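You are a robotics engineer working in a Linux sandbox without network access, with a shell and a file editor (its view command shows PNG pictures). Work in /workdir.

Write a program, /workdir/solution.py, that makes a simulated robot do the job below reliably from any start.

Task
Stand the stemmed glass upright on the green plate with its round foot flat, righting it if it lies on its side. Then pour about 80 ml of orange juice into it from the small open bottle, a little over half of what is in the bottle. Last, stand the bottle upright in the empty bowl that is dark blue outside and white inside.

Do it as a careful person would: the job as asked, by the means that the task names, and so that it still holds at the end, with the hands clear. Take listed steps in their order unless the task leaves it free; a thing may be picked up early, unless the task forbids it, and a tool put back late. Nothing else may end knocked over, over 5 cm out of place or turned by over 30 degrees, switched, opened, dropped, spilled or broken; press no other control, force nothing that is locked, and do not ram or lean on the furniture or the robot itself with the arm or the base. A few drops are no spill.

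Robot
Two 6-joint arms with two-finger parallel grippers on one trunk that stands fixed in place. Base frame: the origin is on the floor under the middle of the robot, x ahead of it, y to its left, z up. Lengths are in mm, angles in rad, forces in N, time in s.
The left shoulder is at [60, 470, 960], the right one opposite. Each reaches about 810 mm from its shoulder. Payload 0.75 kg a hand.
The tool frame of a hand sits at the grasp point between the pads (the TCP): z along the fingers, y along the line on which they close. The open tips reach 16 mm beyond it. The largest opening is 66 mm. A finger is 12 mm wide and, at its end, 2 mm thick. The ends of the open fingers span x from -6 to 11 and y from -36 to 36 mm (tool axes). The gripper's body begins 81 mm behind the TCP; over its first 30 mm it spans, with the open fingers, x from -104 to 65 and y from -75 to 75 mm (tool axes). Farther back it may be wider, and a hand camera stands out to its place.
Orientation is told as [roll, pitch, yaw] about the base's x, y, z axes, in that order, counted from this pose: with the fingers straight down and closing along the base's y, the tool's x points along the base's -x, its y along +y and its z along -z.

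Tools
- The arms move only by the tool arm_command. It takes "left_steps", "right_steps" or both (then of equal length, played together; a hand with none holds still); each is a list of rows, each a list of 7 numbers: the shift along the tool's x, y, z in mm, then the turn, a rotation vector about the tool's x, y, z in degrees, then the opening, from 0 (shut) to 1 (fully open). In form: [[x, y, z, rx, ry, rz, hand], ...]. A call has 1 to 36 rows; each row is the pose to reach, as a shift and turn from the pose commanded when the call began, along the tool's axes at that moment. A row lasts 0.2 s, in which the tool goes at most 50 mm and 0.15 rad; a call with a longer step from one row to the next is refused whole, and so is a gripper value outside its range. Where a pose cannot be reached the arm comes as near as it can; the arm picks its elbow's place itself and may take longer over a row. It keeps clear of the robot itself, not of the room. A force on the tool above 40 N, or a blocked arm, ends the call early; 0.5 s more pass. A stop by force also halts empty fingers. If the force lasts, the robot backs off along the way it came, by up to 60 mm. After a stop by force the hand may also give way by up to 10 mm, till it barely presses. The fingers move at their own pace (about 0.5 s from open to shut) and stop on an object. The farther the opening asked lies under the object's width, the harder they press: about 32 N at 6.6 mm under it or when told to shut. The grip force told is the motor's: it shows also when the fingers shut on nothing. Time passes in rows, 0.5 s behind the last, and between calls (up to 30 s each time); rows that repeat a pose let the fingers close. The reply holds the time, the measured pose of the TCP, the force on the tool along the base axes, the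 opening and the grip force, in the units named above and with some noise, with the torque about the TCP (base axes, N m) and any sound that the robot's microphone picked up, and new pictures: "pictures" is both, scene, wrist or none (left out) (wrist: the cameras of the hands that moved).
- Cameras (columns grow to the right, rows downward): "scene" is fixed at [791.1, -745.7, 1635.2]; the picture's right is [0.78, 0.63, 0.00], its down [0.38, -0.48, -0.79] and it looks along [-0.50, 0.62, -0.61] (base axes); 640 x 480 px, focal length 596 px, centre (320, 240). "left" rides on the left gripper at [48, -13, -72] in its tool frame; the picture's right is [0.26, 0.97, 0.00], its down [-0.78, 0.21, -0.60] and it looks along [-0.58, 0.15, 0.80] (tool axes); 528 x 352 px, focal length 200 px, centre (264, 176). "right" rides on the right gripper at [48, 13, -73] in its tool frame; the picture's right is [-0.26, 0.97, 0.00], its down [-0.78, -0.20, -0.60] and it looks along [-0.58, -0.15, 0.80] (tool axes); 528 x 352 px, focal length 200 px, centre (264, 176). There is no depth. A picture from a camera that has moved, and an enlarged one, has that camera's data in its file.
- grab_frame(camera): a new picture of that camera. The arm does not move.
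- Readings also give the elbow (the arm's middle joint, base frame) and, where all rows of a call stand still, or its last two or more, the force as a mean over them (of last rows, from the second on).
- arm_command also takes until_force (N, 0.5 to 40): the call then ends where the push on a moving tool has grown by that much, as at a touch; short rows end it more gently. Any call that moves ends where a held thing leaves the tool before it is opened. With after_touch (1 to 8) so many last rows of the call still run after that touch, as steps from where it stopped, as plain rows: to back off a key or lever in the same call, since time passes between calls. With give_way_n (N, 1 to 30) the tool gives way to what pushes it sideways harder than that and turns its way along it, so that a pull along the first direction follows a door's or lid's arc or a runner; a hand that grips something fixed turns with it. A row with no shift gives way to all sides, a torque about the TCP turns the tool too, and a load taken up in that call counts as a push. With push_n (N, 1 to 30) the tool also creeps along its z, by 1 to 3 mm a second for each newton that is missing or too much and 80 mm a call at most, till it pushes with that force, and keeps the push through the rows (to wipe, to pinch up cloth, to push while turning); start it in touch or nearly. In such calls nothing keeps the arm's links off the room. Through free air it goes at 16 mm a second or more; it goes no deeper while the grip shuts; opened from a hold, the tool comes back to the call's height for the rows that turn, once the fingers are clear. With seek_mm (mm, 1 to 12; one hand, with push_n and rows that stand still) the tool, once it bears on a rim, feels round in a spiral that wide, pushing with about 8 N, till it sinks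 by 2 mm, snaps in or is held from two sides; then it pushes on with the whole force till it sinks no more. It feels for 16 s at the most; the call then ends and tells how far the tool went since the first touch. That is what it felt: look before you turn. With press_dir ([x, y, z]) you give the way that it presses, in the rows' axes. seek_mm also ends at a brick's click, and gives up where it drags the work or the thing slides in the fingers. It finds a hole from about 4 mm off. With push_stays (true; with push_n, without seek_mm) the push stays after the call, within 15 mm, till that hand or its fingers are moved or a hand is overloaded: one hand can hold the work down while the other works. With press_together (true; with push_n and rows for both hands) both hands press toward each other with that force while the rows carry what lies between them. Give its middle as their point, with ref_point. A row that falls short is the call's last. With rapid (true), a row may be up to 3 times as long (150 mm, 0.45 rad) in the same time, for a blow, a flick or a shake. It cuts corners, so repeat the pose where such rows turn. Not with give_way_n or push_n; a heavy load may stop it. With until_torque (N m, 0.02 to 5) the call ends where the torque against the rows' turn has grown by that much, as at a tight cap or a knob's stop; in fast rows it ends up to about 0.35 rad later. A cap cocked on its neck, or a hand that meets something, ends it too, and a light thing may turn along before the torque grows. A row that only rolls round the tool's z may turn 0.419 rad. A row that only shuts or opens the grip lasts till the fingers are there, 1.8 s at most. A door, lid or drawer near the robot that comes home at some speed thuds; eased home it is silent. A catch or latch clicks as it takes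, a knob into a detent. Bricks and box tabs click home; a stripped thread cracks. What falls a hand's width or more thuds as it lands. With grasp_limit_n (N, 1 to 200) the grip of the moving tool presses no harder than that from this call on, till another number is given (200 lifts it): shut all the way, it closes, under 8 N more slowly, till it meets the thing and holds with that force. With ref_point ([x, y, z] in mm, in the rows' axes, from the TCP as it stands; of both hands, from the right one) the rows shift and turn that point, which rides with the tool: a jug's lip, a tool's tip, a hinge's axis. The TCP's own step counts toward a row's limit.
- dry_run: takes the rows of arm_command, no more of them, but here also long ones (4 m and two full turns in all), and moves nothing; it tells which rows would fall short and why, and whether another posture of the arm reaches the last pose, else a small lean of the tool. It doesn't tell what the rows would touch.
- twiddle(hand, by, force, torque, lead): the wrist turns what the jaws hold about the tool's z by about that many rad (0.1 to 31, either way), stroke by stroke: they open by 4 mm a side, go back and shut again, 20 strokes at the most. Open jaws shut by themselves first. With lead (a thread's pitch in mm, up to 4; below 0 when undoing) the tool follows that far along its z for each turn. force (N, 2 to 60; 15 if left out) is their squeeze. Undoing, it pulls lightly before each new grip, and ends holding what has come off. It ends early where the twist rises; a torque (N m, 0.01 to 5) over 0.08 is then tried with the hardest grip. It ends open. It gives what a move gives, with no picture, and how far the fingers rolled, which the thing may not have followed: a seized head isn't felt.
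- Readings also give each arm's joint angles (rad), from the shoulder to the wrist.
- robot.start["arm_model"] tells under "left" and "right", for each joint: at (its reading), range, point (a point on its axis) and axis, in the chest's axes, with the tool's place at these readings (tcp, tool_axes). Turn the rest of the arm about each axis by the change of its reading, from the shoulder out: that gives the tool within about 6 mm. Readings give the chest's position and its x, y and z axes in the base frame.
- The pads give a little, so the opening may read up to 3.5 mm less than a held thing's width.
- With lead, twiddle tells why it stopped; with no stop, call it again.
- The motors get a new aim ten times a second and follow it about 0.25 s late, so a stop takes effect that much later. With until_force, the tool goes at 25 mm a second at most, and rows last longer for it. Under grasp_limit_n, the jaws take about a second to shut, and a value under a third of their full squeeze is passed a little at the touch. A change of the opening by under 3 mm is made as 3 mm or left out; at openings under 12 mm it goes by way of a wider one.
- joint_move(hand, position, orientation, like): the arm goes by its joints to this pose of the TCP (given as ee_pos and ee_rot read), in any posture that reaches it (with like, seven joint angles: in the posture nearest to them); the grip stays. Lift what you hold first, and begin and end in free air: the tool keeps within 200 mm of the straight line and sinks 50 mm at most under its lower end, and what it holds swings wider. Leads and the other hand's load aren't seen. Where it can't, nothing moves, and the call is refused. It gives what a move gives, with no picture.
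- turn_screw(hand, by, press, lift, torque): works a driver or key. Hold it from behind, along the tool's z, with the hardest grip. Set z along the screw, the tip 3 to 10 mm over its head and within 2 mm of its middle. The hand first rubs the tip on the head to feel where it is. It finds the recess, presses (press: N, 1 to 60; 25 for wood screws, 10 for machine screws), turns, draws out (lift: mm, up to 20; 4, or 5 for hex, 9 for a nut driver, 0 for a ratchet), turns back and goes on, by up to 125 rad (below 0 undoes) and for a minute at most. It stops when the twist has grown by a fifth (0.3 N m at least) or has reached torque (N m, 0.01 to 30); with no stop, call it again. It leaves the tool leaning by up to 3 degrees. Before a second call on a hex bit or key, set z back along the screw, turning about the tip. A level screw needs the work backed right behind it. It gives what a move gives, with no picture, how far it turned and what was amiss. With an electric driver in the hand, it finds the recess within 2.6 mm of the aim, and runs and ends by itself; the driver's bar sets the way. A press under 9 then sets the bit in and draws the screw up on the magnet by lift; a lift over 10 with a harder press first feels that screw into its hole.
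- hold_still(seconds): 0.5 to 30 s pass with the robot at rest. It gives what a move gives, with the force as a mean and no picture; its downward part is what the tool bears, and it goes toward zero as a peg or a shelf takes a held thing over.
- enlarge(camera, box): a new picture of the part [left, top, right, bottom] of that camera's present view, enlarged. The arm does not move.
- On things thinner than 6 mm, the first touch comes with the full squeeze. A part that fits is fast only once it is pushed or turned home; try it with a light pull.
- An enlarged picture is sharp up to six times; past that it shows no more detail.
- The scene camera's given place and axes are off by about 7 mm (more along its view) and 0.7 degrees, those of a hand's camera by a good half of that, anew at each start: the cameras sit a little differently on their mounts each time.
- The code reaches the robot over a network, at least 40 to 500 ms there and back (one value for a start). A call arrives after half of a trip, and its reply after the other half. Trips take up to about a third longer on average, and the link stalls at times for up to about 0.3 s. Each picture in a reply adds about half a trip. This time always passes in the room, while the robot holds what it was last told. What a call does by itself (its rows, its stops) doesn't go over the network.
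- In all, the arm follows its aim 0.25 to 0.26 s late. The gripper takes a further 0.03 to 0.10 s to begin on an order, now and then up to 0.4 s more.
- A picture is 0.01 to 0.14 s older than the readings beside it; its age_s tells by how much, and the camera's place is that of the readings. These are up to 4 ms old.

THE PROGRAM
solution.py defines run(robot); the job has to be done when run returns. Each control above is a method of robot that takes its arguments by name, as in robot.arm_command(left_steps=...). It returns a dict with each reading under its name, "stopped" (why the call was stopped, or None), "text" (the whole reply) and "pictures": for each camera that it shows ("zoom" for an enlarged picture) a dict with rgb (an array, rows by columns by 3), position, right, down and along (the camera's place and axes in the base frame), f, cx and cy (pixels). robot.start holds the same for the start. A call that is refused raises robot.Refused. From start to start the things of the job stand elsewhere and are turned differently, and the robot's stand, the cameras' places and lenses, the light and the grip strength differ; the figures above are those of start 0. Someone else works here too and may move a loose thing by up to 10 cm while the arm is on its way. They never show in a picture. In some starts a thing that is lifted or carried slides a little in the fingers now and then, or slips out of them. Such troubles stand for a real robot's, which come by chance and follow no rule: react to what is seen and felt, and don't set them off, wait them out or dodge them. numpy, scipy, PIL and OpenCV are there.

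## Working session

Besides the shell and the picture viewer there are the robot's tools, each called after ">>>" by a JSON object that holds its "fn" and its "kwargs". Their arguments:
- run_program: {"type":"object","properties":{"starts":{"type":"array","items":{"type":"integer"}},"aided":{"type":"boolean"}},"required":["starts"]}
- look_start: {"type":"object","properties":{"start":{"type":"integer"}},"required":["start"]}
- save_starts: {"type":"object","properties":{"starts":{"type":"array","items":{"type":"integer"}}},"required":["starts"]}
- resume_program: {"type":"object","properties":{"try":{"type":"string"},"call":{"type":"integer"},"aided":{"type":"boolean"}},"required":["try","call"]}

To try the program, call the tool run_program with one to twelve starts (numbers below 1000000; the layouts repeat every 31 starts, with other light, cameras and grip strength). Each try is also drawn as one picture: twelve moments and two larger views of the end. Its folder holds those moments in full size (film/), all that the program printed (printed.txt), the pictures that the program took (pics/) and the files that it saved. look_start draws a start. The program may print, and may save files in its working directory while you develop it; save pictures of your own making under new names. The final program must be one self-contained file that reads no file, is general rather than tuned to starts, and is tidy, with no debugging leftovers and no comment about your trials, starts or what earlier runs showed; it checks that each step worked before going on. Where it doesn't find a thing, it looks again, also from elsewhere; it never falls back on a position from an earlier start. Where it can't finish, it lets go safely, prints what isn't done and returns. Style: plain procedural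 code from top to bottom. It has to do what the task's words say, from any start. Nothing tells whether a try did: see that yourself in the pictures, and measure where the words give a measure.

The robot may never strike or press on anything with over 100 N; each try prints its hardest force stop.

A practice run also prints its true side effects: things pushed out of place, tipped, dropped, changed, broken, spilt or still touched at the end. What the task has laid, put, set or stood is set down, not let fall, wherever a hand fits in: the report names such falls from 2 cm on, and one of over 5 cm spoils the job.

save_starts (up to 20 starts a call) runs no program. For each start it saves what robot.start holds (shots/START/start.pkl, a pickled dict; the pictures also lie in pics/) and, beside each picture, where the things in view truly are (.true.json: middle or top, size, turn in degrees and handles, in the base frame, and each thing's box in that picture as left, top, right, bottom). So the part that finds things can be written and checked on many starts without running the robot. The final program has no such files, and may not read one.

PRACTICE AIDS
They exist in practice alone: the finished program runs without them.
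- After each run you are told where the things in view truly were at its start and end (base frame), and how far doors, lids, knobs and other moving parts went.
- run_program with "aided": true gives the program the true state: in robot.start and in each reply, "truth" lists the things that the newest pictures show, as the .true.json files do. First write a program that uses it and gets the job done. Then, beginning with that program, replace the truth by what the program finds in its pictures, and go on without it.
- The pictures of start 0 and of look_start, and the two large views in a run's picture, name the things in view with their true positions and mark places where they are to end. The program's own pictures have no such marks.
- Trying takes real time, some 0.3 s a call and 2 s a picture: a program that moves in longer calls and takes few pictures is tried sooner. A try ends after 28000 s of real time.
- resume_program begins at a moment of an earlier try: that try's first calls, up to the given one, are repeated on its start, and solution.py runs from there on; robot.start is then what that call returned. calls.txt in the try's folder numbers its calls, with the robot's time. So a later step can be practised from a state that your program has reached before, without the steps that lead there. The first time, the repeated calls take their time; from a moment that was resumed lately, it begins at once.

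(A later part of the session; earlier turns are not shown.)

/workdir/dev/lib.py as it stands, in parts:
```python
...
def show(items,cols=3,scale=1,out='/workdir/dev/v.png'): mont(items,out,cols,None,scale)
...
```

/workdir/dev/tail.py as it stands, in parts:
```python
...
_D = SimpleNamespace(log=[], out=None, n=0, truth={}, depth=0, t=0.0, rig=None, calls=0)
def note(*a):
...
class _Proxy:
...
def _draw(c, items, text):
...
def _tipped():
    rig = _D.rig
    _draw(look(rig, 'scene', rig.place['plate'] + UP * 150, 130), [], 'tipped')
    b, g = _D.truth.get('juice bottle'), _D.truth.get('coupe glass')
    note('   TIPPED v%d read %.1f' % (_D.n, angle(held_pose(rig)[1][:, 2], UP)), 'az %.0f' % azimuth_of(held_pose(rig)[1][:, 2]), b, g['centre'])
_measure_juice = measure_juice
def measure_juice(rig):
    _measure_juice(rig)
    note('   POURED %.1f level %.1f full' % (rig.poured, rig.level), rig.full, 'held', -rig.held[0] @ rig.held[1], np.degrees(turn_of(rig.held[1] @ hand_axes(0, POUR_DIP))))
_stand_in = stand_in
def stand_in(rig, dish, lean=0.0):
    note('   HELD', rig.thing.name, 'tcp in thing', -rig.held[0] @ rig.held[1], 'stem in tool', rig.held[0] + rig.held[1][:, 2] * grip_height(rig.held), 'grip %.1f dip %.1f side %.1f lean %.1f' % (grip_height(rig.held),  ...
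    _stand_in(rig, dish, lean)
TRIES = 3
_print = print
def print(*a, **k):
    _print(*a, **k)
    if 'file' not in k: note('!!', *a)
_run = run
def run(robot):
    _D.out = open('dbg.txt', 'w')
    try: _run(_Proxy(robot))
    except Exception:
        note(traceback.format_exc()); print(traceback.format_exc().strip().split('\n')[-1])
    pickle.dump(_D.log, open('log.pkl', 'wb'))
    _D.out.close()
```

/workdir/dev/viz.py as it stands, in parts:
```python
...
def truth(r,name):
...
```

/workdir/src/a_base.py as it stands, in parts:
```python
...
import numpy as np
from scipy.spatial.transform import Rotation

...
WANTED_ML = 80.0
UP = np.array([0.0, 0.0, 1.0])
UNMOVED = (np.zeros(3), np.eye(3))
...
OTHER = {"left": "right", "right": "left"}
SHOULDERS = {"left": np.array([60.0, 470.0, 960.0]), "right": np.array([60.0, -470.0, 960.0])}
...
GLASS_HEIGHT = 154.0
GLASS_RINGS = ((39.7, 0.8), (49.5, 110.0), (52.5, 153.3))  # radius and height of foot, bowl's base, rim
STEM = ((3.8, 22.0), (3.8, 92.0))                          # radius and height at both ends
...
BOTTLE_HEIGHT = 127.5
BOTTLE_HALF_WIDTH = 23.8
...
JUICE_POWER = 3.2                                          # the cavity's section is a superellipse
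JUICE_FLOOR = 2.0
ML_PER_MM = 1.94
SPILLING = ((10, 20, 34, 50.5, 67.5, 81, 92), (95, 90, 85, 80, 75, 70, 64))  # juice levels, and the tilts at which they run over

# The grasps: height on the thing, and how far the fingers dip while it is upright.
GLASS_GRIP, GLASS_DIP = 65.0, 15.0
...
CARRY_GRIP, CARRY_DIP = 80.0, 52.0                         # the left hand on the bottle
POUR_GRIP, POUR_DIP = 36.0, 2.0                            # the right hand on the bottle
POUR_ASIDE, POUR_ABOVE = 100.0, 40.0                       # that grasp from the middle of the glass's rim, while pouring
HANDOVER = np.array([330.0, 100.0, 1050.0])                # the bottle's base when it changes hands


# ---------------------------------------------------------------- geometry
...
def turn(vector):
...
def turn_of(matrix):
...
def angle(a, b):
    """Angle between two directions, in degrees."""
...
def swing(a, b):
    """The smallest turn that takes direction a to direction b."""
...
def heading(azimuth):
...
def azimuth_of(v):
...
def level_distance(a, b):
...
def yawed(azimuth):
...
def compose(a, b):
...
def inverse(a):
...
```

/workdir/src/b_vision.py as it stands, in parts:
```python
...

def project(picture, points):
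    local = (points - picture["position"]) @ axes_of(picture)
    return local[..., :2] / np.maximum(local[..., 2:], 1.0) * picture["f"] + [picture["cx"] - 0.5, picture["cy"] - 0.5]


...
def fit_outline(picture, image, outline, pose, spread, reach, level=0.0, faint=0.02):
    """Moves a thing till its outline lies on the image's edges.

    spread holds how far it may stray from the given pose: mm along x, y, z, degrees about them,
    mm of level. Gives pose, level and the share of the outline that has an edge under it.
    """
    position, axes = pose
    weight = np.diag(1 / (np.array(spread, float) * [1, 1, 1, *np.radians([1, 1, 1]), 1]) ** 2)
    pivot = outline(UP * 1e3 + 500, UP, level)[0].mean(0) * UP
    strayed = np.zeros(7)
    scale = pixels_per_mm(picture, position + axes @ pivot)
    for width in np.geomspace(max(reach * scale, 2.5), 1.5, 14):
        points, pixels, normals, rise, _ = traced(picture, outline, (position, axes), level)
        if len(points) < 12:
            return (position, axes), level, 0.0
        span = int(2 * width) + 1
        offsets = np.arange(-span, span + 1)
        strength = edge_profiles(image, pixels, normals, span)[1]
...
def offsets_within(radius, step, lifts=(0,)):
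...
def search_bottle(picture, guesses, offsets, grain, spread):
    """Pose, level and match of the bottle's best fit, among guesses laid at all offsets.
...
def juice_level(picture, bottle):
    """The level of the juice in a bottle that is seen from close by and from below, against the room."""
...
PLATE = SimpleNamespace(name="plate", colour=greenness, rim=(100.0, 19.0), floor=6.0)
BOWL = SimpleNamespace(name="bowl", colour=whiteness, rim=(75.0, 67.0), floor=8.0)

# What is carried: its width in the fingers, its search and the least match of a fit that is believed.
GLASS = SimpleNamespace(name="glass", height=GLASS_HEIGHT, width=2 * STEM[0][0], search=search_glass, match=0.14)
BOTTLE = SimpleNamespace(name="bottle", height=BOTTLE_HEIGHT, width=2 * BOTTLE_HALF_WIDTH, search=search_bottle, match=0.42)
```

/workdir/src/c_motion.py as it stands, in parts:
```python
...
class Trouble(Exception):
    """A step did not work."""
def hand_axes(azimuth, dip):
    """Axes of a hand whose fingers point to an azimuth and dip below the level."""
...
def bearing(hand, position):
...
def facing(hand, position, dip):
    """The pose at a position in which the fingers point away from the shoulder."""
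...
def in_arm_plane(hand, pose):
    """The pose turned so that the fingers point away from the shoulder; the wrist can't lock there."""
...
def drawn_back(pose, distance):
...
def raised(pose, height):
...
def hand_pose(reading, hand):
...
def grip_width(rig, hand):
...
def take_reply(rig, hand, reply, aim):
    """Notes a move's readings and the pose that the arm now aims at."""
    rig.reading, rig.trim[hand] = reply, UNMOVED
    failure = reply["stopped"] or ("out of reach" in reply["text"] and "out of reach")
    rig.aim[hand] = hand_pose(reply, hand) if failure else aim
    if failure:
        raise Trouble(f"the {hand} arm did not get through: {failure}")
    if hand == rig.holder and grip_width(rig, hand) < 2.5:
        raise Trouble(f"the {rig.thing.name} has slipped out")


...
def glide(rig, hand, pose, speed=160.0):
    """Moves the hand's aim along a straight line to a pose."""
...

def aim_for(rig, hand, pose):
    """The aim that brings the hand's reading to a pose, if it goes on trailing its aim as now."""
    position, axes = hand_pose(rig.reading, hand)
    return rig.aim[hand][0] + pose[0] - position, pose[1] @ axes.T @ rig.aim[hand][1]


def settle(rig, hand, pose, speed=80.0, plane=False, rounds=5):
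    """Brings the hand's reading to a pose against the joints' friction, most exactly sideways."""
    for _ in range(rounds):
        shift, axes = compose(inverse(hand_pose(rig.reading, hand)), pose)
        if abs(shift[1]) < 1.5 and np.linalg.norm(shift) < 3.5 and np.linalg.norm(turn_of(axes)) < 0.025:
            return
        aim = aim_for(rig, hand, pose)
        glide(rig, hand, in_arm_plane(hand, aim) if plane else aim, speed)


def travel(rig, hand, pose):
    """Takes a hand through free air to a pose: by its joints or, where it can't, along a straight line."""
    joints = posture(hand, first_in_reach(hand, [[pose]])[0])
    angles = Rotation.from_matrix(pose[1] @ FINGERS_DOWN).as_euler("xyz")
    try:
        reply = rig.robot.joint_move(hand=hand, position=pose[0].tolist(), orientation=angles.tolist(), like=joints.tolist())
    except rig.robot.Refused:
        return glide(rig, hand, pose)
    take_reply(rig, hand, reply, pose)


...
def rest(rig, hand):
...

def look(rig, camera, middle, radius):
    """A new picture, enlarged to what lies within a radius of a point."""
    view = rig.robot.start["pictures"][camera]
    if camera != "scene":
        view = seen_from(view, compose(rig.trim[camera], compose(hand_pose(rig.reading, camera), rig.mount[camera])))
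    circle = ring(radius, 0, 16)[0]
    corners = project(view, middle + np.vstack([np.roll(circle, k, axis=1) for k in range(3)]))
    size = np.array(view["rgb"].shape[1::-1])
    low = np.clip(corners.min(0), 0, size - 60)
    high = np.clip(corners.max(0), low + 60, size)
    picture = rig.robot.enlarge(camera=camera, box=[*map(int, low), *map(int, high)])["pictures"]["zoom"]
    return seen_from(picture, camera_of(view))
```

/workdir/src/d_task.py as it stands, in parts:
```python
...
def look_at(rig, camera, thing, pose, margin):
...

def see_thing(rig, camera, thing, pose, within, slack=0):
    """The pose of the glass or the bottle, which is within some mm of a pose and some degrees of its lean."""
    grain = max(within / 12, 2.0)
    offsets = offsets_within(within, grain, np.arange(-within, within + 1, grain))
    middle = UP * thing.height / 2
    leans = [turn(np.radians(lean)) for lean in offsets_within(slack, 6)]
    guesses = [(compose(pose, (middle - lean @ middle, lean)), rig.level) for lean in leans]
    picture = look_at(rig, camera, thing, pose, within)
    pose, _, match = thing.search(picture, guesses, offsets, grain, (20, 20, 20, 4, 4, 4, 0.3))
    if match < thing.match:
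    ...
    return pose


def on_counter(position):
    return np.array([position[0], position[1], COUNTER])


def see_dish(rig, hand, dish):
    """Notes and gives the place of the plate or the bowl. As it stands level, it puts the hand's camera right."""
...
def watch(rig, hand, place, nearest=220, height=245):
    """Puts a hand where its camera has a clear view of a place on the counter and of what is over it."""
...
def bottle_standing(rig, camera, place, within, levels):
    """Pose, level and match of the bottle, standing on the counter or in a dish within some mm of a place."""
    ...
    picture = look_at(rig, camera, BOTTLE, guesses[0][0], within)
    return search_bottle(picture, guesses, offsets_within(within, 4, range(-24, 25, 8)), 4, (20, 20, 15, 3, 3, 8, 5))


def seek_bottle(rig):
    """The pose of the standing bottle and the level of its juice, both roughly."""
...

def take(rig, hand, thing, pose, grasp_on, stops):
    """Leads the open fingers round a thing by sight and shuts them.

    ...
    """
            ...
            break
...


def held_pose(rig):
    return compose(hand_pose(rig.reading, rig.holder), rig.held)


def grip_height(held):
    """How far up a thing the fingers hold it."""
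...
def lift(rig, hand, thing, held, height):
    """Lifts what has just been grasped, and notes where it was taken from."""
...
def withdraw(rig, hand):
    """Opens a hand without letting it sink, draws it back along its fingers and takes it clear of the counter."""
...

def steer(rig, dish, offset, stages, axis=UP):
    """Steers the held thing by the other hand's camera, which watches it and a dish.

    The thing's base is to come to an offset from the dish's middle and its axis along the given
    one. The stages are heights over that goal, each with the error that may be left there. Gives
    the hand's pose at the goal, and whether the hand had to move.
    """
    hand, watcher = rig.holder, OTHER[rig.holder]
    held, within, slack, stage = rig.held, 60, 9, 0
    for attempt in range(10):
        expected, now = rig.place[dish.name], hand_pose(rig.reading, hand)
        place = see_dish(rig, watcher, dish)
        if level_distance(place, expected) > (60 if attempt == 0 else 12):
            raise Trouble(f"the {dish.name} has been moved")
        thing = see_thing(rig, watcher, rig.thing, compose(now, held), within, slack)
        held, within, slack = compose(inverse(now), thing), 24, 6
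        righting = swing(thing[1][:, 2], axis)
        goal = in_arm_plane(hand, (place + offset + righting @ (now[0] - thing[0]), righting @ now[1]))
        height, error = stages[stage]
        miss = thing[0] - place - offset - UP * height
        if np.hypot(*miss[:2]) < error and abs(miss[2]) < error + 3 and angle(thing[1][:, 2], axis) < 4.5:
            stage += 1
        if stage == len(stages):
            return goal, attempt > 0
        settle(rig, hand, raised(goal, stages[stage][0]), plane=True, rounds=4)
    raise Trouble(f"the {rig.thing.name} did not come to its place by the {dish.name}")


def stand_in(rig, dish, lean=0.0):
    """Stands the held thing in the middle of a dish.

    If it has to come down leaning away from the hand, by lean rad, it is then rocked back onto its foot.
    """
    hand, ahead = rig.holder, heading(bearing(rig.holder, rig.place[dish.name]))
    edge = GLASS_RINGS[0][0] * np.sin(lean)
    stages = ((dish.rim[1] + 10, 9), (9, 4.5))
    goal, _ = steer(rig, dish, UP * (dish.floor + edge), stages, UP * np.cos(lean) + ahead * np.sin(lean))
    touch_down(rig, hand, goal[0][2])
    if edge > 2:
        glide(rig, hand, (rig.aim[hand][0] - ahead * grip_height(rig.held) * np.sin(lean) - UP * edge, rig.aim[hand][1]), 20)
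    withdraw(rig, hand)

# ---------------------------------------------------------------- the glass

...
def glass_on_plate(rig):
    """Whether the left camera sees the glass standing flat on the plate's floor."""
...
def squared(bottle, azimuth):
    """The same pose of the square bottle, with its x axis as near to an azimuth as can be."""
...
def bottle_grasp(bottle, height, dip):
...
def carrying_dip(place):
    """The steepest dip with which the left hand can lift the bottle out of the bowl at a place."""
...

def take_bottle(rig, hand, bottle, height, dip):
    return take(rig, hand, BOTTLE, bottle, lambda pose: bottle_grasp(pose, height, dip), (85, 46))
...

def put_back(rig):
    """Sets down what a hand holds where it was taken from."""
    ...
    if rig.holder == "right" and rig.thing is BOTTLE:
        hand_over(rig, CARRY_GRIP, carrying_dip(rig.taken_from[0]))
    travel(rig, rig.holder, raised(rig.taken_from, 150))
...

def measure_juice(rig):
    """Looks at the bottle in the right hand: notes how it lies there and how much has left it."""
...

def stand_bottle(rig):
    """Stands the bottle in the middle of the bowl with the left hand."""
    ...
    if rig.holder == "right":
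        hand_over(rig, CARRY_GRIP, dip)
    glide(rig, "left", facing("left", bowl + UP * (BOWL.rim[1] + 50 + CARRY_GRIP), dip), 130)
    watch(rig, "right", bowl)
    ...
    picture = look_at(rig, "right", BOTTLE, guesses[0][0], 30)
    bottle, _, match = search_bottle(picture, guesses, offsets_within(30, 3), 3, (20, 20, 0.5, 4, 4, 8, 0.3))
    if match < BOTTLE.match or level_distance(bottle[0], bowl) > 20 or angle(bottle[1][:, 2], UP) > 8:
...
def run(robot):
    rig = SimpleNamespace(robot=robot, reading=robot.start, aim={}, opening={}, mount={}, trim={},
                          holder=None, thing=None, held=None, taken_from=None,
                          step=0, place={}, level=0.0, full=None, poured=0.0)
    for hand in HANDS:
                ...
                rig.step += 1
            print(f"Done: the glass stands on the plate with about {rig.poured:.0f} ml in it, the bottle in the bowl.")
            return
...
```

View /workdir/dev/v.png

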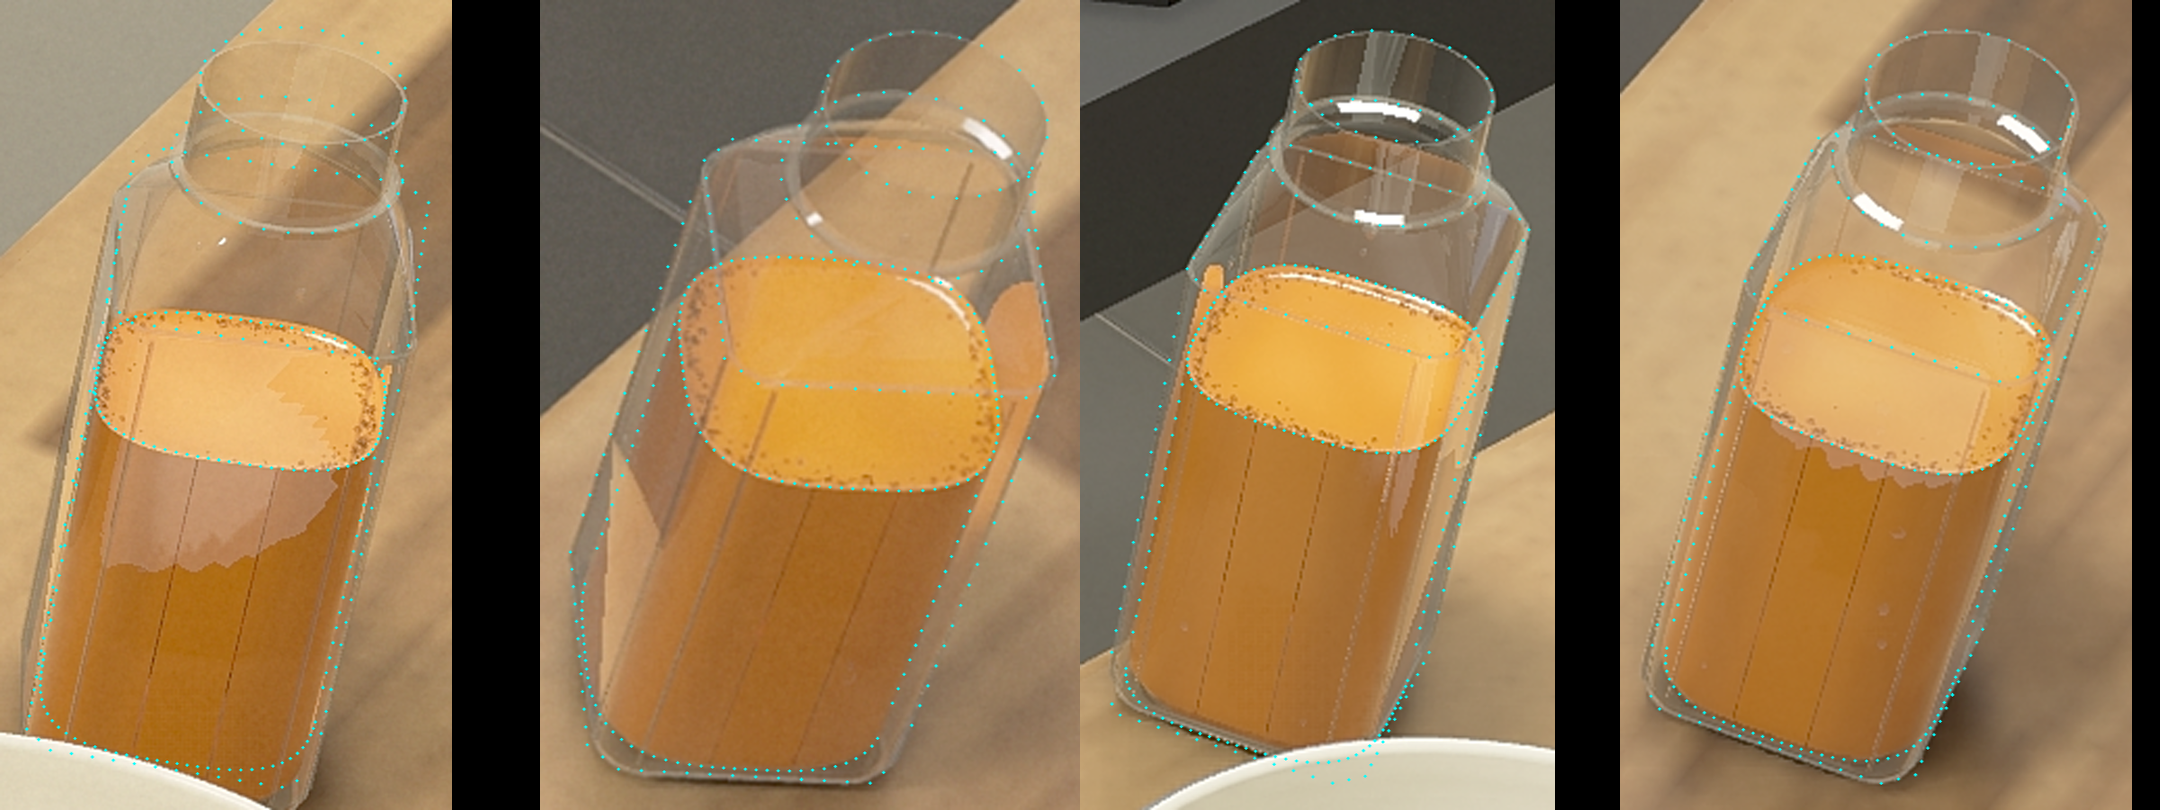

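```bash
cd /workdir && cp -r src dev/src_016 && python - <<'E'
import re
def sub(p,old,new,cnt=1):
    s=open(p).read(); assert old in s,(p,old); open(p,'w').write(s.replace(old,new,cnt))
def between(p,a,b,new):
    s=open(p).read(); i=s.index(a); j=s.index(b,i); open(p,'w').write(s[:i]+new+s[j:])
A,B,C,D=('src/a_base.py','src/b_vision.py','src/c_motion.py','src/d_task.py')
sub(A,'''# The grasps:''','''# How far a fit may stray from its guess: mm along, across and above the line of sight, degrees
# about these three ways, mm of juice level. What a view can't tell is fixed.
FIXED = 1e-3
ANY_POSE = (20, 20, 20, 4, 4, 4, FIXED)
SIDE_ON = (20, 20, 20, 4, FIXED, 4, FIXED)
SHIFT_ONLY = (20, 20, 20, FIXED, FIXED, FIXED, FIXED)

# The grasps:''')
sub(A,'JUICE_FLOOR = 2.0\nML_PER_MM = 1.94','JUICE_FLOOR = 2.5\nML_PER_MM = 1.92')
sub(A,'HANDOVER = np.array([330.0, 100.0, 1050.0])                # the bottle\'s base when it changes hands\n',
 'HANDOVER = np.array([330.0, 100.0, 1050.0])                # the bottle\'s base when it changes hands\nHANDOVER_AZIMUTHS = {"left": -39.0, "right": 51.0}\n')
sub(B,'''    """Moves a thing till its outline lies on the image's edges.

    spread holds how far it may stray from the given pose: mm along x, y, z, degrees about them,
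    mm of level. Gives pose, level and the share of the outline that has an edge under it.
    """
    position, axes = pose
    weight = np.diag(1 / (np.array(spread, float) * [1, 1, 1, *np.radians([1, 1, 1]), 1]) ** 2)
''','''    """Moves a thing till its outline lies on the image's edges.

    Gives pose, level and the share of the outline that has an edge under it.
    """
    position, axes = pose
    sight = sight_axes(picture, position)
    ways = block_diag(sight, sight, 1)
    weight = ways / (np.array(spread, float) * [1, 1, 1, *np.radians([1, 1, 1]), 1]) ** 2 @ ways.T
''')
sub(A,'from scipy.spatial','from scipy.linalg import block_diag\nfrom scipy.spatial')
sub(B,'def project(picture','''def sight_axes(picture, point):
    """The level way along the line of sight to a point, the one across it, and the vertical."""
    return yawed(azimuth_of(point - picture["position"]))


def project(picture''')
sub(B,'''# What is carried: its width in the fingers, its search and the least match of a fit that is believed.
GLASS = SimpleNamespace(name="glass", height=GLASS_HEIGHT, width=2 * STEM[0][0], search=search_glass, match=0.14)
BOTTLE = SimpleNamespace(name="bottle", height=BOTTLE_HEIGHT, width=2 * BOTTLE_HALF_WIDTH, search=search_bottle, match=0.42)''',
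'''# What is carried: its width in the fingers, its search, the least match of a fit that is believed,
# and what a camera tells of it from afar.
GLASS = SimpleNamespace(name="glass", height=GLASS_HEIGHT, width=2 * STEM[0][0],
                        search=search_glass, match=0.14, from_afar=ANY_POSE)
BOTTLE = SimpleNamespace(name="bottle", height=BOTTLE_HEIGHT, width=2 * BOTTLE_HALF_WIDTH,
                         search=search_bottle, match=0.42, from_afar=SIDE_ON)''')
# motion
sub(C,'''    rig.reading, rig.trim[hand] = reply, UNMOVED
''','''    rig.reading, rig.trim[hand], rig.unrest = reply, UNMOVED, max(rig.unrest, 0.7)
''')
between(C,'def aim_for','def settle','''def aim_for(rig, hand, pose):
    """The aim that brings the hand's reading to a pose, if it goes on trailing its aim as now.

    It leads by no more than sag and friction explain, so that the hand can't press hard on what it meets.
    """
    position, axes = hand_pose(rig.reading, hand)
    lead = np.clip(rig.aim[hand][0] - position, [-8, -8, 0], [8, 8, 36])
    twist = turn_of(axes.T @ rig.aim[hand][1])
    return pose[0] + lead, pose[1] @ turn(twist * min(1, 0.07 / (np.linalg.norm(twist) + 1e-9)))


''')
sub(C,'''        return glide(rig, hand, pose)
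    take_reply(rig, hand, reply, pose)''','''        return glide(rig, hand, pose)
    rig.unrest = 2.5
    take_reply(rig, hand, reply, pose)''')
sub(C,'''    """A new picture, enlarged to what lies within a radius of a point."""
    view = rig.robot.start["pictures"][camera]
    if camera != "scene":
''','''    """A new picture, enlarged to what lies within a radius of a point. The arms first come to rest."""
    view = rig.robot.start["pictures"][camera]
    if camera != "scene":
        come_to_rest(rig)
''')
sub(C,'def look(rig','''def come_to_rest(rig):
    """Waits while the soft arms creep after a move, which their readings don't show."""
    if rig.unrest:
        rig.reading, rig.unrest = rig.robot.hold_still(seconds=rig.unrest), 0.0


def look(rig''')
# task
between(D,'def see_thing','def on_counter','''def see_thing(rig, camera, thing, pose, within, slack=0, spread=ANY_POSE):
    """The pose of the glass or the bottle, which is within some mm of a pose and some degrees of its lean."""
    picture = look_at(rig, camera, thing, pose, within)
    grain = max(within / 12, 2.0)
    offsets = offsets_within(within, grain, np.arange(-within, within + 1, grain))
    middle = UP * thing.height / 2
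    leans = np.unique(offsets_within(slack, 6) * (np.array(spread[3:6]) > FIXED), axis=0)
    turns = [turn(np.radians(lean) @ sight_axes(picture, pose[0]).T @ pose[1]) for lean in leans]
    guesses = [(compose(pose, (middle - axes @ middle, axes)), rig.level) for axes in turns]
    pose, _, match = thing.search(picture, guesses, offsets, grain, spread)
    if match < thing.match:
        raise Trouble(f"the {thing.name} is not where it was")
    return pose


''')
sub(D,'''    return search_bottle(picture, guesses, offsets_within(within, 4, range(-24, 25, 8)), 4, (20, 20, 15, 3, 3, 8, 5))''',
'''    spread = (20, 20, 15, 3, FIXED if camera == "scene" else 3, 8, 5)
    return search_bottle(picture, guesses, offsets_within(within, 4, range(-24, 25, 8)), 4, spread)''')
between(D,'def take(rig','def held_pose','''def take(rig, hand, thing, pose, grasp_on, stops, spread=ANY_POSE):
    """Leads the open fingers round a thing by sight, shuts them, and gives its pose in the hand.

    grasp_on gives the grasp for a pose of the thing. The hand looks from two distances before the
    grasp, and goes on from the second only when it stands truly in line.
    """
    grasp = grasp_on(pose)
    for distance, within in ((stops[0], 36), (stops[1], 20), *[(stops[1], 14)] * 3):
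        stop = drawn_back(grasp, distance)
        if within > 14:
            glide(rig, hand, stop, 130)
        settle(rig, hand, stop, rounds=1 if distance == stops[0] else 3)
        pose = see_thing(rig, hand, thing, pose, within, 0, spread)
        position, axes = grasp_on(pose)
        grasp = position, (axes if np.linalg.norm(turn_of(axes.T @ grasp[1])) > within / 360 + 0.06 * (within < 36) else grasp[1])
        miss = compose(inverse(hand_pose(rig.reading, hand)), drawn_back(grasp, stops[1]))[0]
        if abs(miss[1]) < 4 and np.linalg.norm(miss) < 9:
            break
    else:
        raise Trouble(f"the fingers did not get in line with the {thing.name}")
    settle(rig, hand, grasp, 60)
    held = compose(inverse(hand_pose(rig.reading, hand)), pose)
    set_grip(rig, hand, 0.0)
    if abs(grip_width(rig, hand) - thing.width) > 4.5:
        raise Trouble(f"the fingers did not close on the {thing.name} as they should")
    return between_pads(held)


def between_pads(held):
    """A thing's pose in the hand as the shut fingers leave it: in their middle and square to their pads."""
    dip, grip = angle(held[1][:, 2], UP) - 90, grip_height(held)
    axes = hand_axes(0, dip).T
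    return (held[0] + held[1][:, 2] * grip) * [1, 0, 1] - axes[:, 2] * grip, axes


''')
sub(D,'''        grasp = position, (axes if np.linalg.norm(turn_of(axes.T @ grasp[1])) > within / 360 + 0.06 * (within < 36) else grasp[1])
''','''        grasp = position, (axes if distance == stops[0] or np.linalg.norm(turn_of(axes.T @ grasp[1])) > 0.1 else grasp[1])
''')
between(D,'def steer','# ---------------------------------------------------------------- the glass','''def steer(rig, dish, offset, stages, axis=UP):
    """Steers the held thing by the other hand's camera, which watches it and a dish.

    The thing's base is to come to an offset from the dish's middle and its axis along the given
    one. The stages are heights over that goal, each with the error that may be left there. Gives
    the hand's pose at the goal.
    """
    hand, watcher = rig.holder, OTHER[rig.holder]
    held, within, slack, stage = rig.held, 60, 12, 0
    for attempt in range(10):
        expected = rig.place[dish.name]
        place = see_dish(rig, watcher, dish)
        if level_distance(place, expected) > (60 if attempt == 0 else 12):
            raise Trouble(f"the {dish.name} has been moved")
        now = hand_pose(rig.reading, hand)
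        thing = see_thing(rig, watcher, rig.thing, compose(now, held), within, slack, rig.thing.from_afar)
        held, within, slack = compose(inverse(now), thing), 24, 6
        righting = swing(thing[1][:, 2], axis)
        goal = in_arm_plane(hand, (place + offset + righting @ (now[0] - thing[0]), righting @ now[1]))
        height, error = stages[stage]
        miss = thing[0] - place - offset - UP * height
        if np.hypot(*miss[:2]) < error and abs(miss[2]) < error + 3 and angle(thing[1][:, 2], axis) < 4.5:
            stage += 1
        if stage == len(stages):
            return goal
        settle(rig, hand, raised(goal, stages[stage][0]), plane=True, rounds=4)
    raise Trouble(f"the {rig.thing.name} did not come to its place by the {dish.name}")


def stand_in(rig, dish, lean=0.0):
    """Stands the held thing in the middle of a dish.

    If it has to come down leaning away from the hand, by lean rad, it is then rocked back onto its foot.
    """
    hand, ahead = rig.holder, heading(bearing(rig.holder, rig.place[dish.name]))
    edge = GLASS_RINGS[0][0] * np.sin(lean)
    stages = ((dish.rim[1] + 10, 9), (0.47 * dish.rim[1], 5))
    goal = steer(rig, dish, UP * (dish.floor + edge), stages, UP * np.cos(lean) + ahead * np.sin(lean))
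    settle(rig, hand, raised(goal, 9), 50, plane=True, rounds=2)
    touch_down(rig, hand, goal[0][2])
    if edge > 2:
        glide(rig, hand, (rig.aim[hand][0] - ahead * grip_height(rig.held) * np.sin(lean) - UP * edge, rig.aim[hand][1]), 20)
    withdraw(rig, hand)


''')
between(D,'def take_bottle','def put_back','''def take_bottle(rig, hand, bottle, height, dip, spread=ANY_POSE):
    return take(rig, hand, BOTTLE, bottle, lambda pose: bottle_grasp(pose, height, dip), (85, 46), spread)


def pick_bottle(rig):
    """Takes the standing bottle with the left hand, high up by two faces, and lifts it."""
    bottle, level = seek_bottle(rig)
    bottle, dip = squared(bottle, bearing("left", bottle[0])), carrying_dip(bottle[0])
    rig.level = rig.level or level
    rig.full = rig.full or level
    travel(rig, "left", drawn_back(bottle_grasp(bottle, CARRY_GRIP + 20, dip + 8), 130))
    found, _, match = bottle_standing(rig, "left", bottle[0], 70, [rig.level])
    if match < BOTTLE.match + 0.1:
        raise Trouble("the bottle is not where it was")
    lift(rig, "left", BOTTLE, take_bottle(rig, "left", squared(found, azimuth_of(bottle[1][:, 0])), CARRY_GRIP, dip), 160)


def hand_over(rig):
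    """Passes the bottle to the right hand, which takes it low by the two free faces.

    Notes where each of the two arms reads the bottle to be.
    """
    travel(rig, "left", compose((HANDOVER, yawed(HANDOVER_AZIMUTHS["left"])), inverse(rig.held)))
    bottle = squared(held_pose(rig), HANDOVER_AZIMUTHS["right"])
    travel(rig, "right", drawn_back(bottle_grasp(bottle, POUR_GRIP, POUR_DIP), 130))
    held = take_bottle(rig, "right", see_thing(rig, "right", BOTTLE, bottle, 72, 6), POUR_GRIP, POUR_DIP)
    rig.meeting["left"] = squared(held_pose(rig), HANDOVER_AZIMUTHS["right"])
    rig.holder, rig.held = "right", held
    rig.meeting["right"] = held_pose(rig)
    withdraw(rig, "left")


def hand_back(rig, dip):
    """Passes the bottle back to the left hand, where the two arms have met before."""
    pose = compose(rig.meeting["right"], inverse(rig.held))
    travel(rig, "right", raised(pose, 25))
    settle(rig, "right", pose)
    bottle = compose(rig.meeting["left"], compose(inverse(rig.meeting["right"]), held_pose(rig)))
    bottle = squared(bottle, HANDOVER_AZIMUTHS["left"])
    travel(rig, "left", drawn_back(bottle_grasp(bottle, CARRY_GRIP, dip), 130))
    rig.held = take_bottle(rig, "left", bottle, CARRY_GRIP, dip, SHIFT_ONLY)
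    rig.holder = "left"
    withdraw(rig, "right")


''')
sub(D,'hand_over(rig, CARRY_GRIP, carrying_dip(rig.taken_from[0]))','hand_back(rig, carrying_dip(rig.taken_from[0]))')
between(D,'def measure_juice','def stand_bottle','''def measure_juice(rig, level_known=False):
    """Looks at the bottle in the right hand: notes how it lies there and the level of its juice."""
    picture = look_at(rig, "right", BOTTLE, held_pose(rig), 20)
    bottle = held_pose(rig)
    guess = (bottle, rig.level if level_known else juice_level(picture, bottle))
    spread = (6, 1, 6, 1, 2, 1, FIXED if level_known else 5)
    bottle, level, match = search_bottle(picture, [guess], offsets_within(8, 2, range(-16, 17, 2)), 2, spread)
    if match < BOTTLE.match + 0.2:
        raise Trouble("the bottle is not seen in the hand")
    rig.held = between_pads(compose(inverse(hand_pose(rig.reading, "right")), bottle))
    rig.level = min(level, rig.level)


def poured(rig):
    return (rig.full - rig.level) * ML_PER_MM


def pouring_place(rig):
    """Where the upright bottle's base has to be, from the plate's middle, for a roll of the hand to tip it over the glass."""
    plate, grip = rig.place["plate"], grip_height(rig.held)
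    aside = POUR_ASIDE + POUR_GRIP - grip
    ahead = -0.85 * (BOTTLE_HEIGHT - grip) * rig.held[1][2, 2]
    azimuth = bearing("right", plate) + np.degrees(np.arcsin(aside / level_distance(plate, SHOULDERS["right"])))
    return yawed(azimuth) @ [ahead, aside, PLATE.floor + GLASS_HEIGHT + POUR_ABOVE - grip]


def tilt_for(rig, millilitres):
    """The bottle's tilt at which some more of its juice runs out."""
    return np.interp(rig.level - millilitres / ML_PER_MM, *SPILLING)


def roll(rig):
    """How far the right hand is read to be rolled over, in degrees."""
    axes = hand_pose(rig.reading, "right")[1]
    return np.degrees(np.arctan2(axes[2, 1], -axes[2, 0]))


def tip(rig, tilt):
    """Rolls the bottle over to a tilt, slowly at the last, lets it run out, and rights it again."""
    upright = rig.aim["right"]
    for goal, speed in ((min(tilt - 5, tilt_for(rig, 0) - 12), 160), (tilt, 18)):
        glide(rig, "right", (upright[0], rig.aim["right"][1] @ yawed(goal - roll(rig))), speed)
    rig.robot.hold_still(seconds=3)
    glide(rig, "right", upright)


def pour(rig):
    """Pours in small helpings. After each, the level tells how far the bottle truly leant."""
    base = rig.place["plate"] + pouring_place(rig) + UP * 90
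    travel(rig, "right", in_arm_plane("right", compose((base, yawed(bearing("right", base))), inverse(rig.held))))
    watch(rig, "left", on_counter(base), 220, 295)
    if not glass_on_plate(rig):
        rig.step = 0
        raise Trouble("the glass no longer stands on the plate")
    measure_juice(rig, level_known=rig.level == rig.full and not rig.tipped)
    tilt, stages = tilt_for(rig, 0), ((45, 15), (0, 7))
    for _ in range(10):
        steer(rig, PLATE, pouring_place(rig), stages)
        rig.tipped = True
        tip(rig, tilt)
        measure_juice(rig)
        missing = WANTED_ML - poured(rig)
        if missing < 3:
            rest(rig, "left")
            return glide(rig, "right", raised(rig.aim["right"], 70), 80)
        tilt, stages = tilt + tilt_for(rig, min(missing, 0.65 * missing + 5)) - tilt_for(rig, 0), ((0, 11),)
    raise Trouble("the juice does not run as it should")


def serve_juice(rig):
    if rig.holder is None:
        pick_bottle(rig)
    if rig.holder == "left":
        hand_over(rig)
    pour(rig)


''')
sub(D,'hand_over(rig, CARRY_GRIP, dip)','hand_back(rig, dip)')
sub(D,'''    glide(rig, "left", facing("left", bowl + UP * (BOWL.rim[1] + 50 + CARRY_GRIP), dip), 130)''','''    travel(rig, "left", facing("left", bowl + UP * (BOWL.rim[1] + 60 + CARRY_GRIP), dip))''')
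sub(D,'(20, 20, 0.5, 4, 4, 8, 0.3)','(20, 20, FIXED, 4, FIXED, 8, 3)')
sub(D,'''                          holder=None, thing=None, held=None, taken_from=None,
                          step=0, place={}, level=0.0, full=None, poured=0.0)''','''                          unrest=0.0, holder=None, thing=None, held=None, taken_from=None, meeting={},
                          step=0, place={}, level=0.0, full=0.0, tipped=False)''')
s=open(D).read().replace('{rig.poured:.0f}','{poured(rig):.0f}'); open(D,'w').write(s)
sub(D,'level_known=rig.level == rig.full and not rig.tipped','level_known=not rig.tipped')
T='dev/tail.py'
between(T,'_measure_juice = measure_juice','_stand_in = stand_in','''_measure_juice = measure_juice
def _held(rig):
    return 'tcp in thing %s dip %.1f' % (-rig.held[0] @ rig.held[1], angle(rig.held[1][:, 2], UP) - 90)
def measure_juice(rig, **k):
    _measure_juice(rig, **k)
    note('   POURED %.1f level %.1f full %.1f' % (poured(rig), rig.level, rig.full), _held(rig))
def _t(name):
    t = _D.truth.get(name) or {}
    return '%s tilt %s' % (t.get('centre'), t.get('tilt'))
def _peek(rig, tag, name):
    _draw(look(rig, 'scene', np.array(_D.truth[name]['centre']), 130), [], tag)
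    note('   %s v%d' % (tag, _D.n), name, _t(name), 'plate', _t('side plate'), 'bowl', _t('cereal bowl'))
_set_grip = set_grip
def set_grip(rig, hand, opening):
    name = 'coupe glass' if rig.step == 0 else 'juice bottle'
    if _D.truth: _peek(rig, 'OPEN', name)
    _set_grip(rig, hand, opening)
    if _D.truth: _peek(rig, 'SHUT', name)
_touch_down = touch_down
def touch_down(rig, hand, height):
    name = 'coupe glass' if rig.thing is GLASS else 'juice bottle'
    if _D.truth: _peek(rig, 'ABOVE', name)
    _touch_down(rig, hand, height)
    if _D.truth: _peek(rig, 'DOWN', name)
    note('   touch %.1f' % (hand_pose(rig.reading, hand)[0][2] - height), 'aim', rig.aim[hand][0] - hand_pose(rig.reading, hand)[0])
def _final_level(rig):
    t = _D.truth['juice bottle']; c = np.array(t['centre']); pic = look(rig, 'scene', c, 80); c = np.array(_D.truth['juice bottle']['centre'])
    g = [((c - UP * 64, yawed(t['yaw'])), l) for l in (22, 28, 34, 40)]
    p, l, m = search_bottle(pic, g, offsets_within(40, 3, range(-30, 31, 6)), 3, (20, 20, 20, 3, FIXED if t.get('tilt', 0) < 2 else 3, 3, 5))
    note('   FINAL level %.1f -> %.1f ml (own %.1f) m %.2f' % (l, (rig.full - l) * ML_PER_MM, poured(rig), m), _t('juice bottle'), _t('cereal bowl'))
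''')
sub(T,"""note('   TIPPED v%d read %.1f' % (_D.n, angle(held_pose(rig)[1][:, 2], UP)), 'az %.0f' % azimuth_of(held_pose(rig)[1][:, 2]), b, g['centre'])""",
"""note('   TIPPED v%d read %.1f true %s' % (_D.n, roll(rig), b.get('tilt')), 'mouth-glass', (np.array(b['centre']) + 64 * held_pose(rig)[1][:, 2] - g['centre'] - UP * 77) @ yawed(azimuth_of(rig.aim['right'][1][:, 2])))""")
sub(T,"""    note('   HELD', rig.thing.name, 'tcp in thing', -rig.held[0] @ rig.held[1], 'stem in tool', rig.held[0] + rig.held[1][:, 2] * grip_height(rig.held), 'grip %.1f dip %.1f side %.1f lean %.1f' % (grip_height(rig.held), angle(rig.held[1][:, 2], UP) - 90, np.degrees(rig.held[1][1, 2]), np.degrees(lean)))""",
"""    note('   HELD', rig.thing.name, _held(rig), 'lean %.1f' % np.degrees(lean))""")
sub(T,"""    try: _run(_Proxy(robot))
""","""    try:
        _run(_Proxy(robot))
        if _D.truth and _D.rig.tipped: _final_level(_D.rig)
""")
E
python - <<'E'
exec(open('/workdir/dev/lib.py').read())
R=hand_axes(40,2)@yawed(30); print(np.degrees(np.arctan2(R[2,1],-R[2,0])))
h=compose(inverse((np.array([1,2,36.]),hand_axes(3,5))),UNMOVED); b=between_pads(h); print(h,b,inverse(b))
E
./build.sh dev/tail.py
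```

```text
29.999999999999996
(array([35.96, -1.94,  2.04]), array([[-0.09, -0.  , -1.  ],
       [-0.05,  1.  ,  0.  ],
       [ 0.99,  0.05, -0.09]])) (array([35.96, -0.  ,  2.04]), array([[-0.09,  0.  , -1.  ],
       [ 0.  ,  1.  ,  0.  ],
       [ 1.  ,  0.  , -0.09]])) (array([ 1.1,  0. , 36. ]), array([[-0.09,  0.  ,  1.  ],
       [ 0.  ,  1.  ,  0.  ],
       [-1.  ,  0.  , -0.09]]))
1313 solution.py
```

```bash
cd /workdir && ls && ls runs | tail -8 && wc -l src/*.py dev/tail.py solution.py && cat src/a_base.py
```

```text
build.sh
dev
pics
runs
shots
solution.py
src
start0
015_start4
016_start1
016_start2
016_start4
017_start2
018_start2
019_start1
020_start1
   113 src/a_base.py
   395 src/b_vision.py
   182 src/c_motion.py
   496 src/d_task.py
   127 dev/tail.py
  1313 solution.py
  2626 total
"""Stand a stemmed glass on a plate, pour 80 ml of juice into it, and stand the bottle in a bowl.

Lengths are in mm. A pose is a pair (position, 3 x 3 matrix of axes) in the base frame. The arms'
readings are some degrees off, so every fine move goes by what a camera sees relative to a hand,
or by what it sees of two things at once.
"""
from types import SimpleNamespace

import cv2
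import numpy as np
from scipy.linalg import block_diag
from scipy.spatial.transform import Rotation

COUNTER = 900.0
WANTED_ML = 80.0
UP = np.array([0.0, 0.0, 1.0])
UNMOVED = (np.zeros(3), np.eye(3))
WORKSPACE = (np.array([450.0, 0.0, COUNTER]), 520.0)       # middle and radius of what the hands reach of the counter
TRIES = 10                                                 # how many troubles are worked round before giving up

# The robot.
HANDS = ("left", "right")
OTHER = {"left": "right", "right": "left"}
SHOULDERS = {"left": np.array([60.0, 470.0, 960.0]), "right": np.array([60.0, -470.0, 960.0])}
UPPER_ARM = (59.55, 300.0)                                 # the elbow's place: ahead of and above the shoulder
FOREARM = 300.0
HAND_LENGTH = 199.7
RESTING = {"left": ((230, 300, 1170), 60), "right": ((230, -260, 1170), 10)}  # place and dip, clear of the counter
FINGERS_DOWN = np.diag([-1.0, 1.0, -1.0])
FINGER_END = np.array([(-12.0, 35.9, -20), (-0.9, 33.3, 16), (9.0, 33.6, 16), (18.1, 39.4, -15)])  # its corners, tool frame

# The things, each in its own frame: origin in the middle of its base, z along its axis.
GLASS_HEIGHT = 154.0
GLASS_RINGS = ((39.7, 0.8), (49.5, 110.0), (52.5, 153.3))  # radius and height of foot, bowl's base, rim
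STEM = ((3.8, 22.0), (3.8, 92.0))                          # radius and height at both ends
GLASS_WALL = ((50.7, 116.0), (52.7, 149.0))
BOTTLE_HEIGHT = 127.5
BOTTLE_HALF_WIDTH = 23.8
BOTTLE_CHAMFER = 4.5
BOTTLE_SHOULDER = 94.0
BOTTLE_NECK = (18.2, 112.0)
BOTTLE_MOUTH = (16.0, 127.5)
JUICE_HALF_WIDTH = 23.2
JUICE_POWER = 3.2                                          # the cavity's section is a superellipse
JUICE_FLOOR = 2.5
ML_PER_MM = 1.92
SPILLING = ((10, 20, 34, 50.5, 67.5, 81, 92), (95, 90, 85, 80, 75, 70, 64))  # juice levels, and the tilts at which they run over

# How far a fit may stray from its guess: mm along, across and above the line of sight, degrees
# about these three ways, mm of juice level. What a view can't tell is fixed.
FIXED = 1e-3
ANY_POSE = (20, 20, 20, 4, 4, 4, FIXED)
SIDE_ON = (20, 20, 20, 4, FIXED, 4, FIXED)
SHIFT_ONLY = (20, 20, 20, FIXED, FIXED, FIXED, FIXED)

# The grasps: height on the thing, and how far the fingers dip while it is upright.
GLASS_GRIP, GLASS_DIP = 65.0, 15.0
LEAST_DIP = 11.0                                           # with less, the hand would meet the plate's rim
CARRY_GRIP, CARRY_DIP = 80.0, 52.0                         # the left hand on the bottle
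POUR_GRIP, POUR_DIP = 36.0, 2.0                            # the right hand on the bottle
POUR_ASIDE, POUR_ABOVE = 100.0, 40.0                       # that grasp from the middle of the glass's rim, while pouring
HANDOVER = np.array([330.0, 100.0, 1050.0])                # the bottle's base when it changes hands
HANDOVER_AZIMUTHS = {"left": -39.0, "right": 51.0}


# ---------------------------------------------------------------- geometry

def unit(v):
    return np.asarray(v, float) / np.linalg.norm(v, axis=-1, keepdims=True)


def turn(vector):
    return Rotation.from_rotvec(vector).as_matrix()


def turn_of(matrix):
    return Rotation.from_matrix(matrix).as_rotvec()


def angle(a, b):
    """Angle between two directions, in degrees."""
    return np.degrees(np.arccos(np.clip(unit(a) @ unit(b), -1, 1)))


def swing(a, b):
    """The smallest turn that takes direction a to direction b."""
    axis = np.cross(unit(a), unit(b))
    return turn(axis / max(np.linalg.norm(axis), 1e-9) * np.radians(angle(a, b)))


def heading(azimuth):
    return np.array([np.cos(np.radians(azimuth)), np.sin(np.radians(azimuth)), 0.0])


def azimuth_of(v):
    return np.degrees(np.arctan2(v[1], v[0]))


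def level_distance(a, b):
    return np.hypot(a[0] - b[0], a[1] - b[1])


def yawed(azimuth):
    return turn(UP * np.radians(azimuth))


def compose(a, b):
    return a[0] + a[1] @ b[0], a[1] @ b[1]


def inverse(a):
    return -a[1].T @ a[0], a[1].T
```

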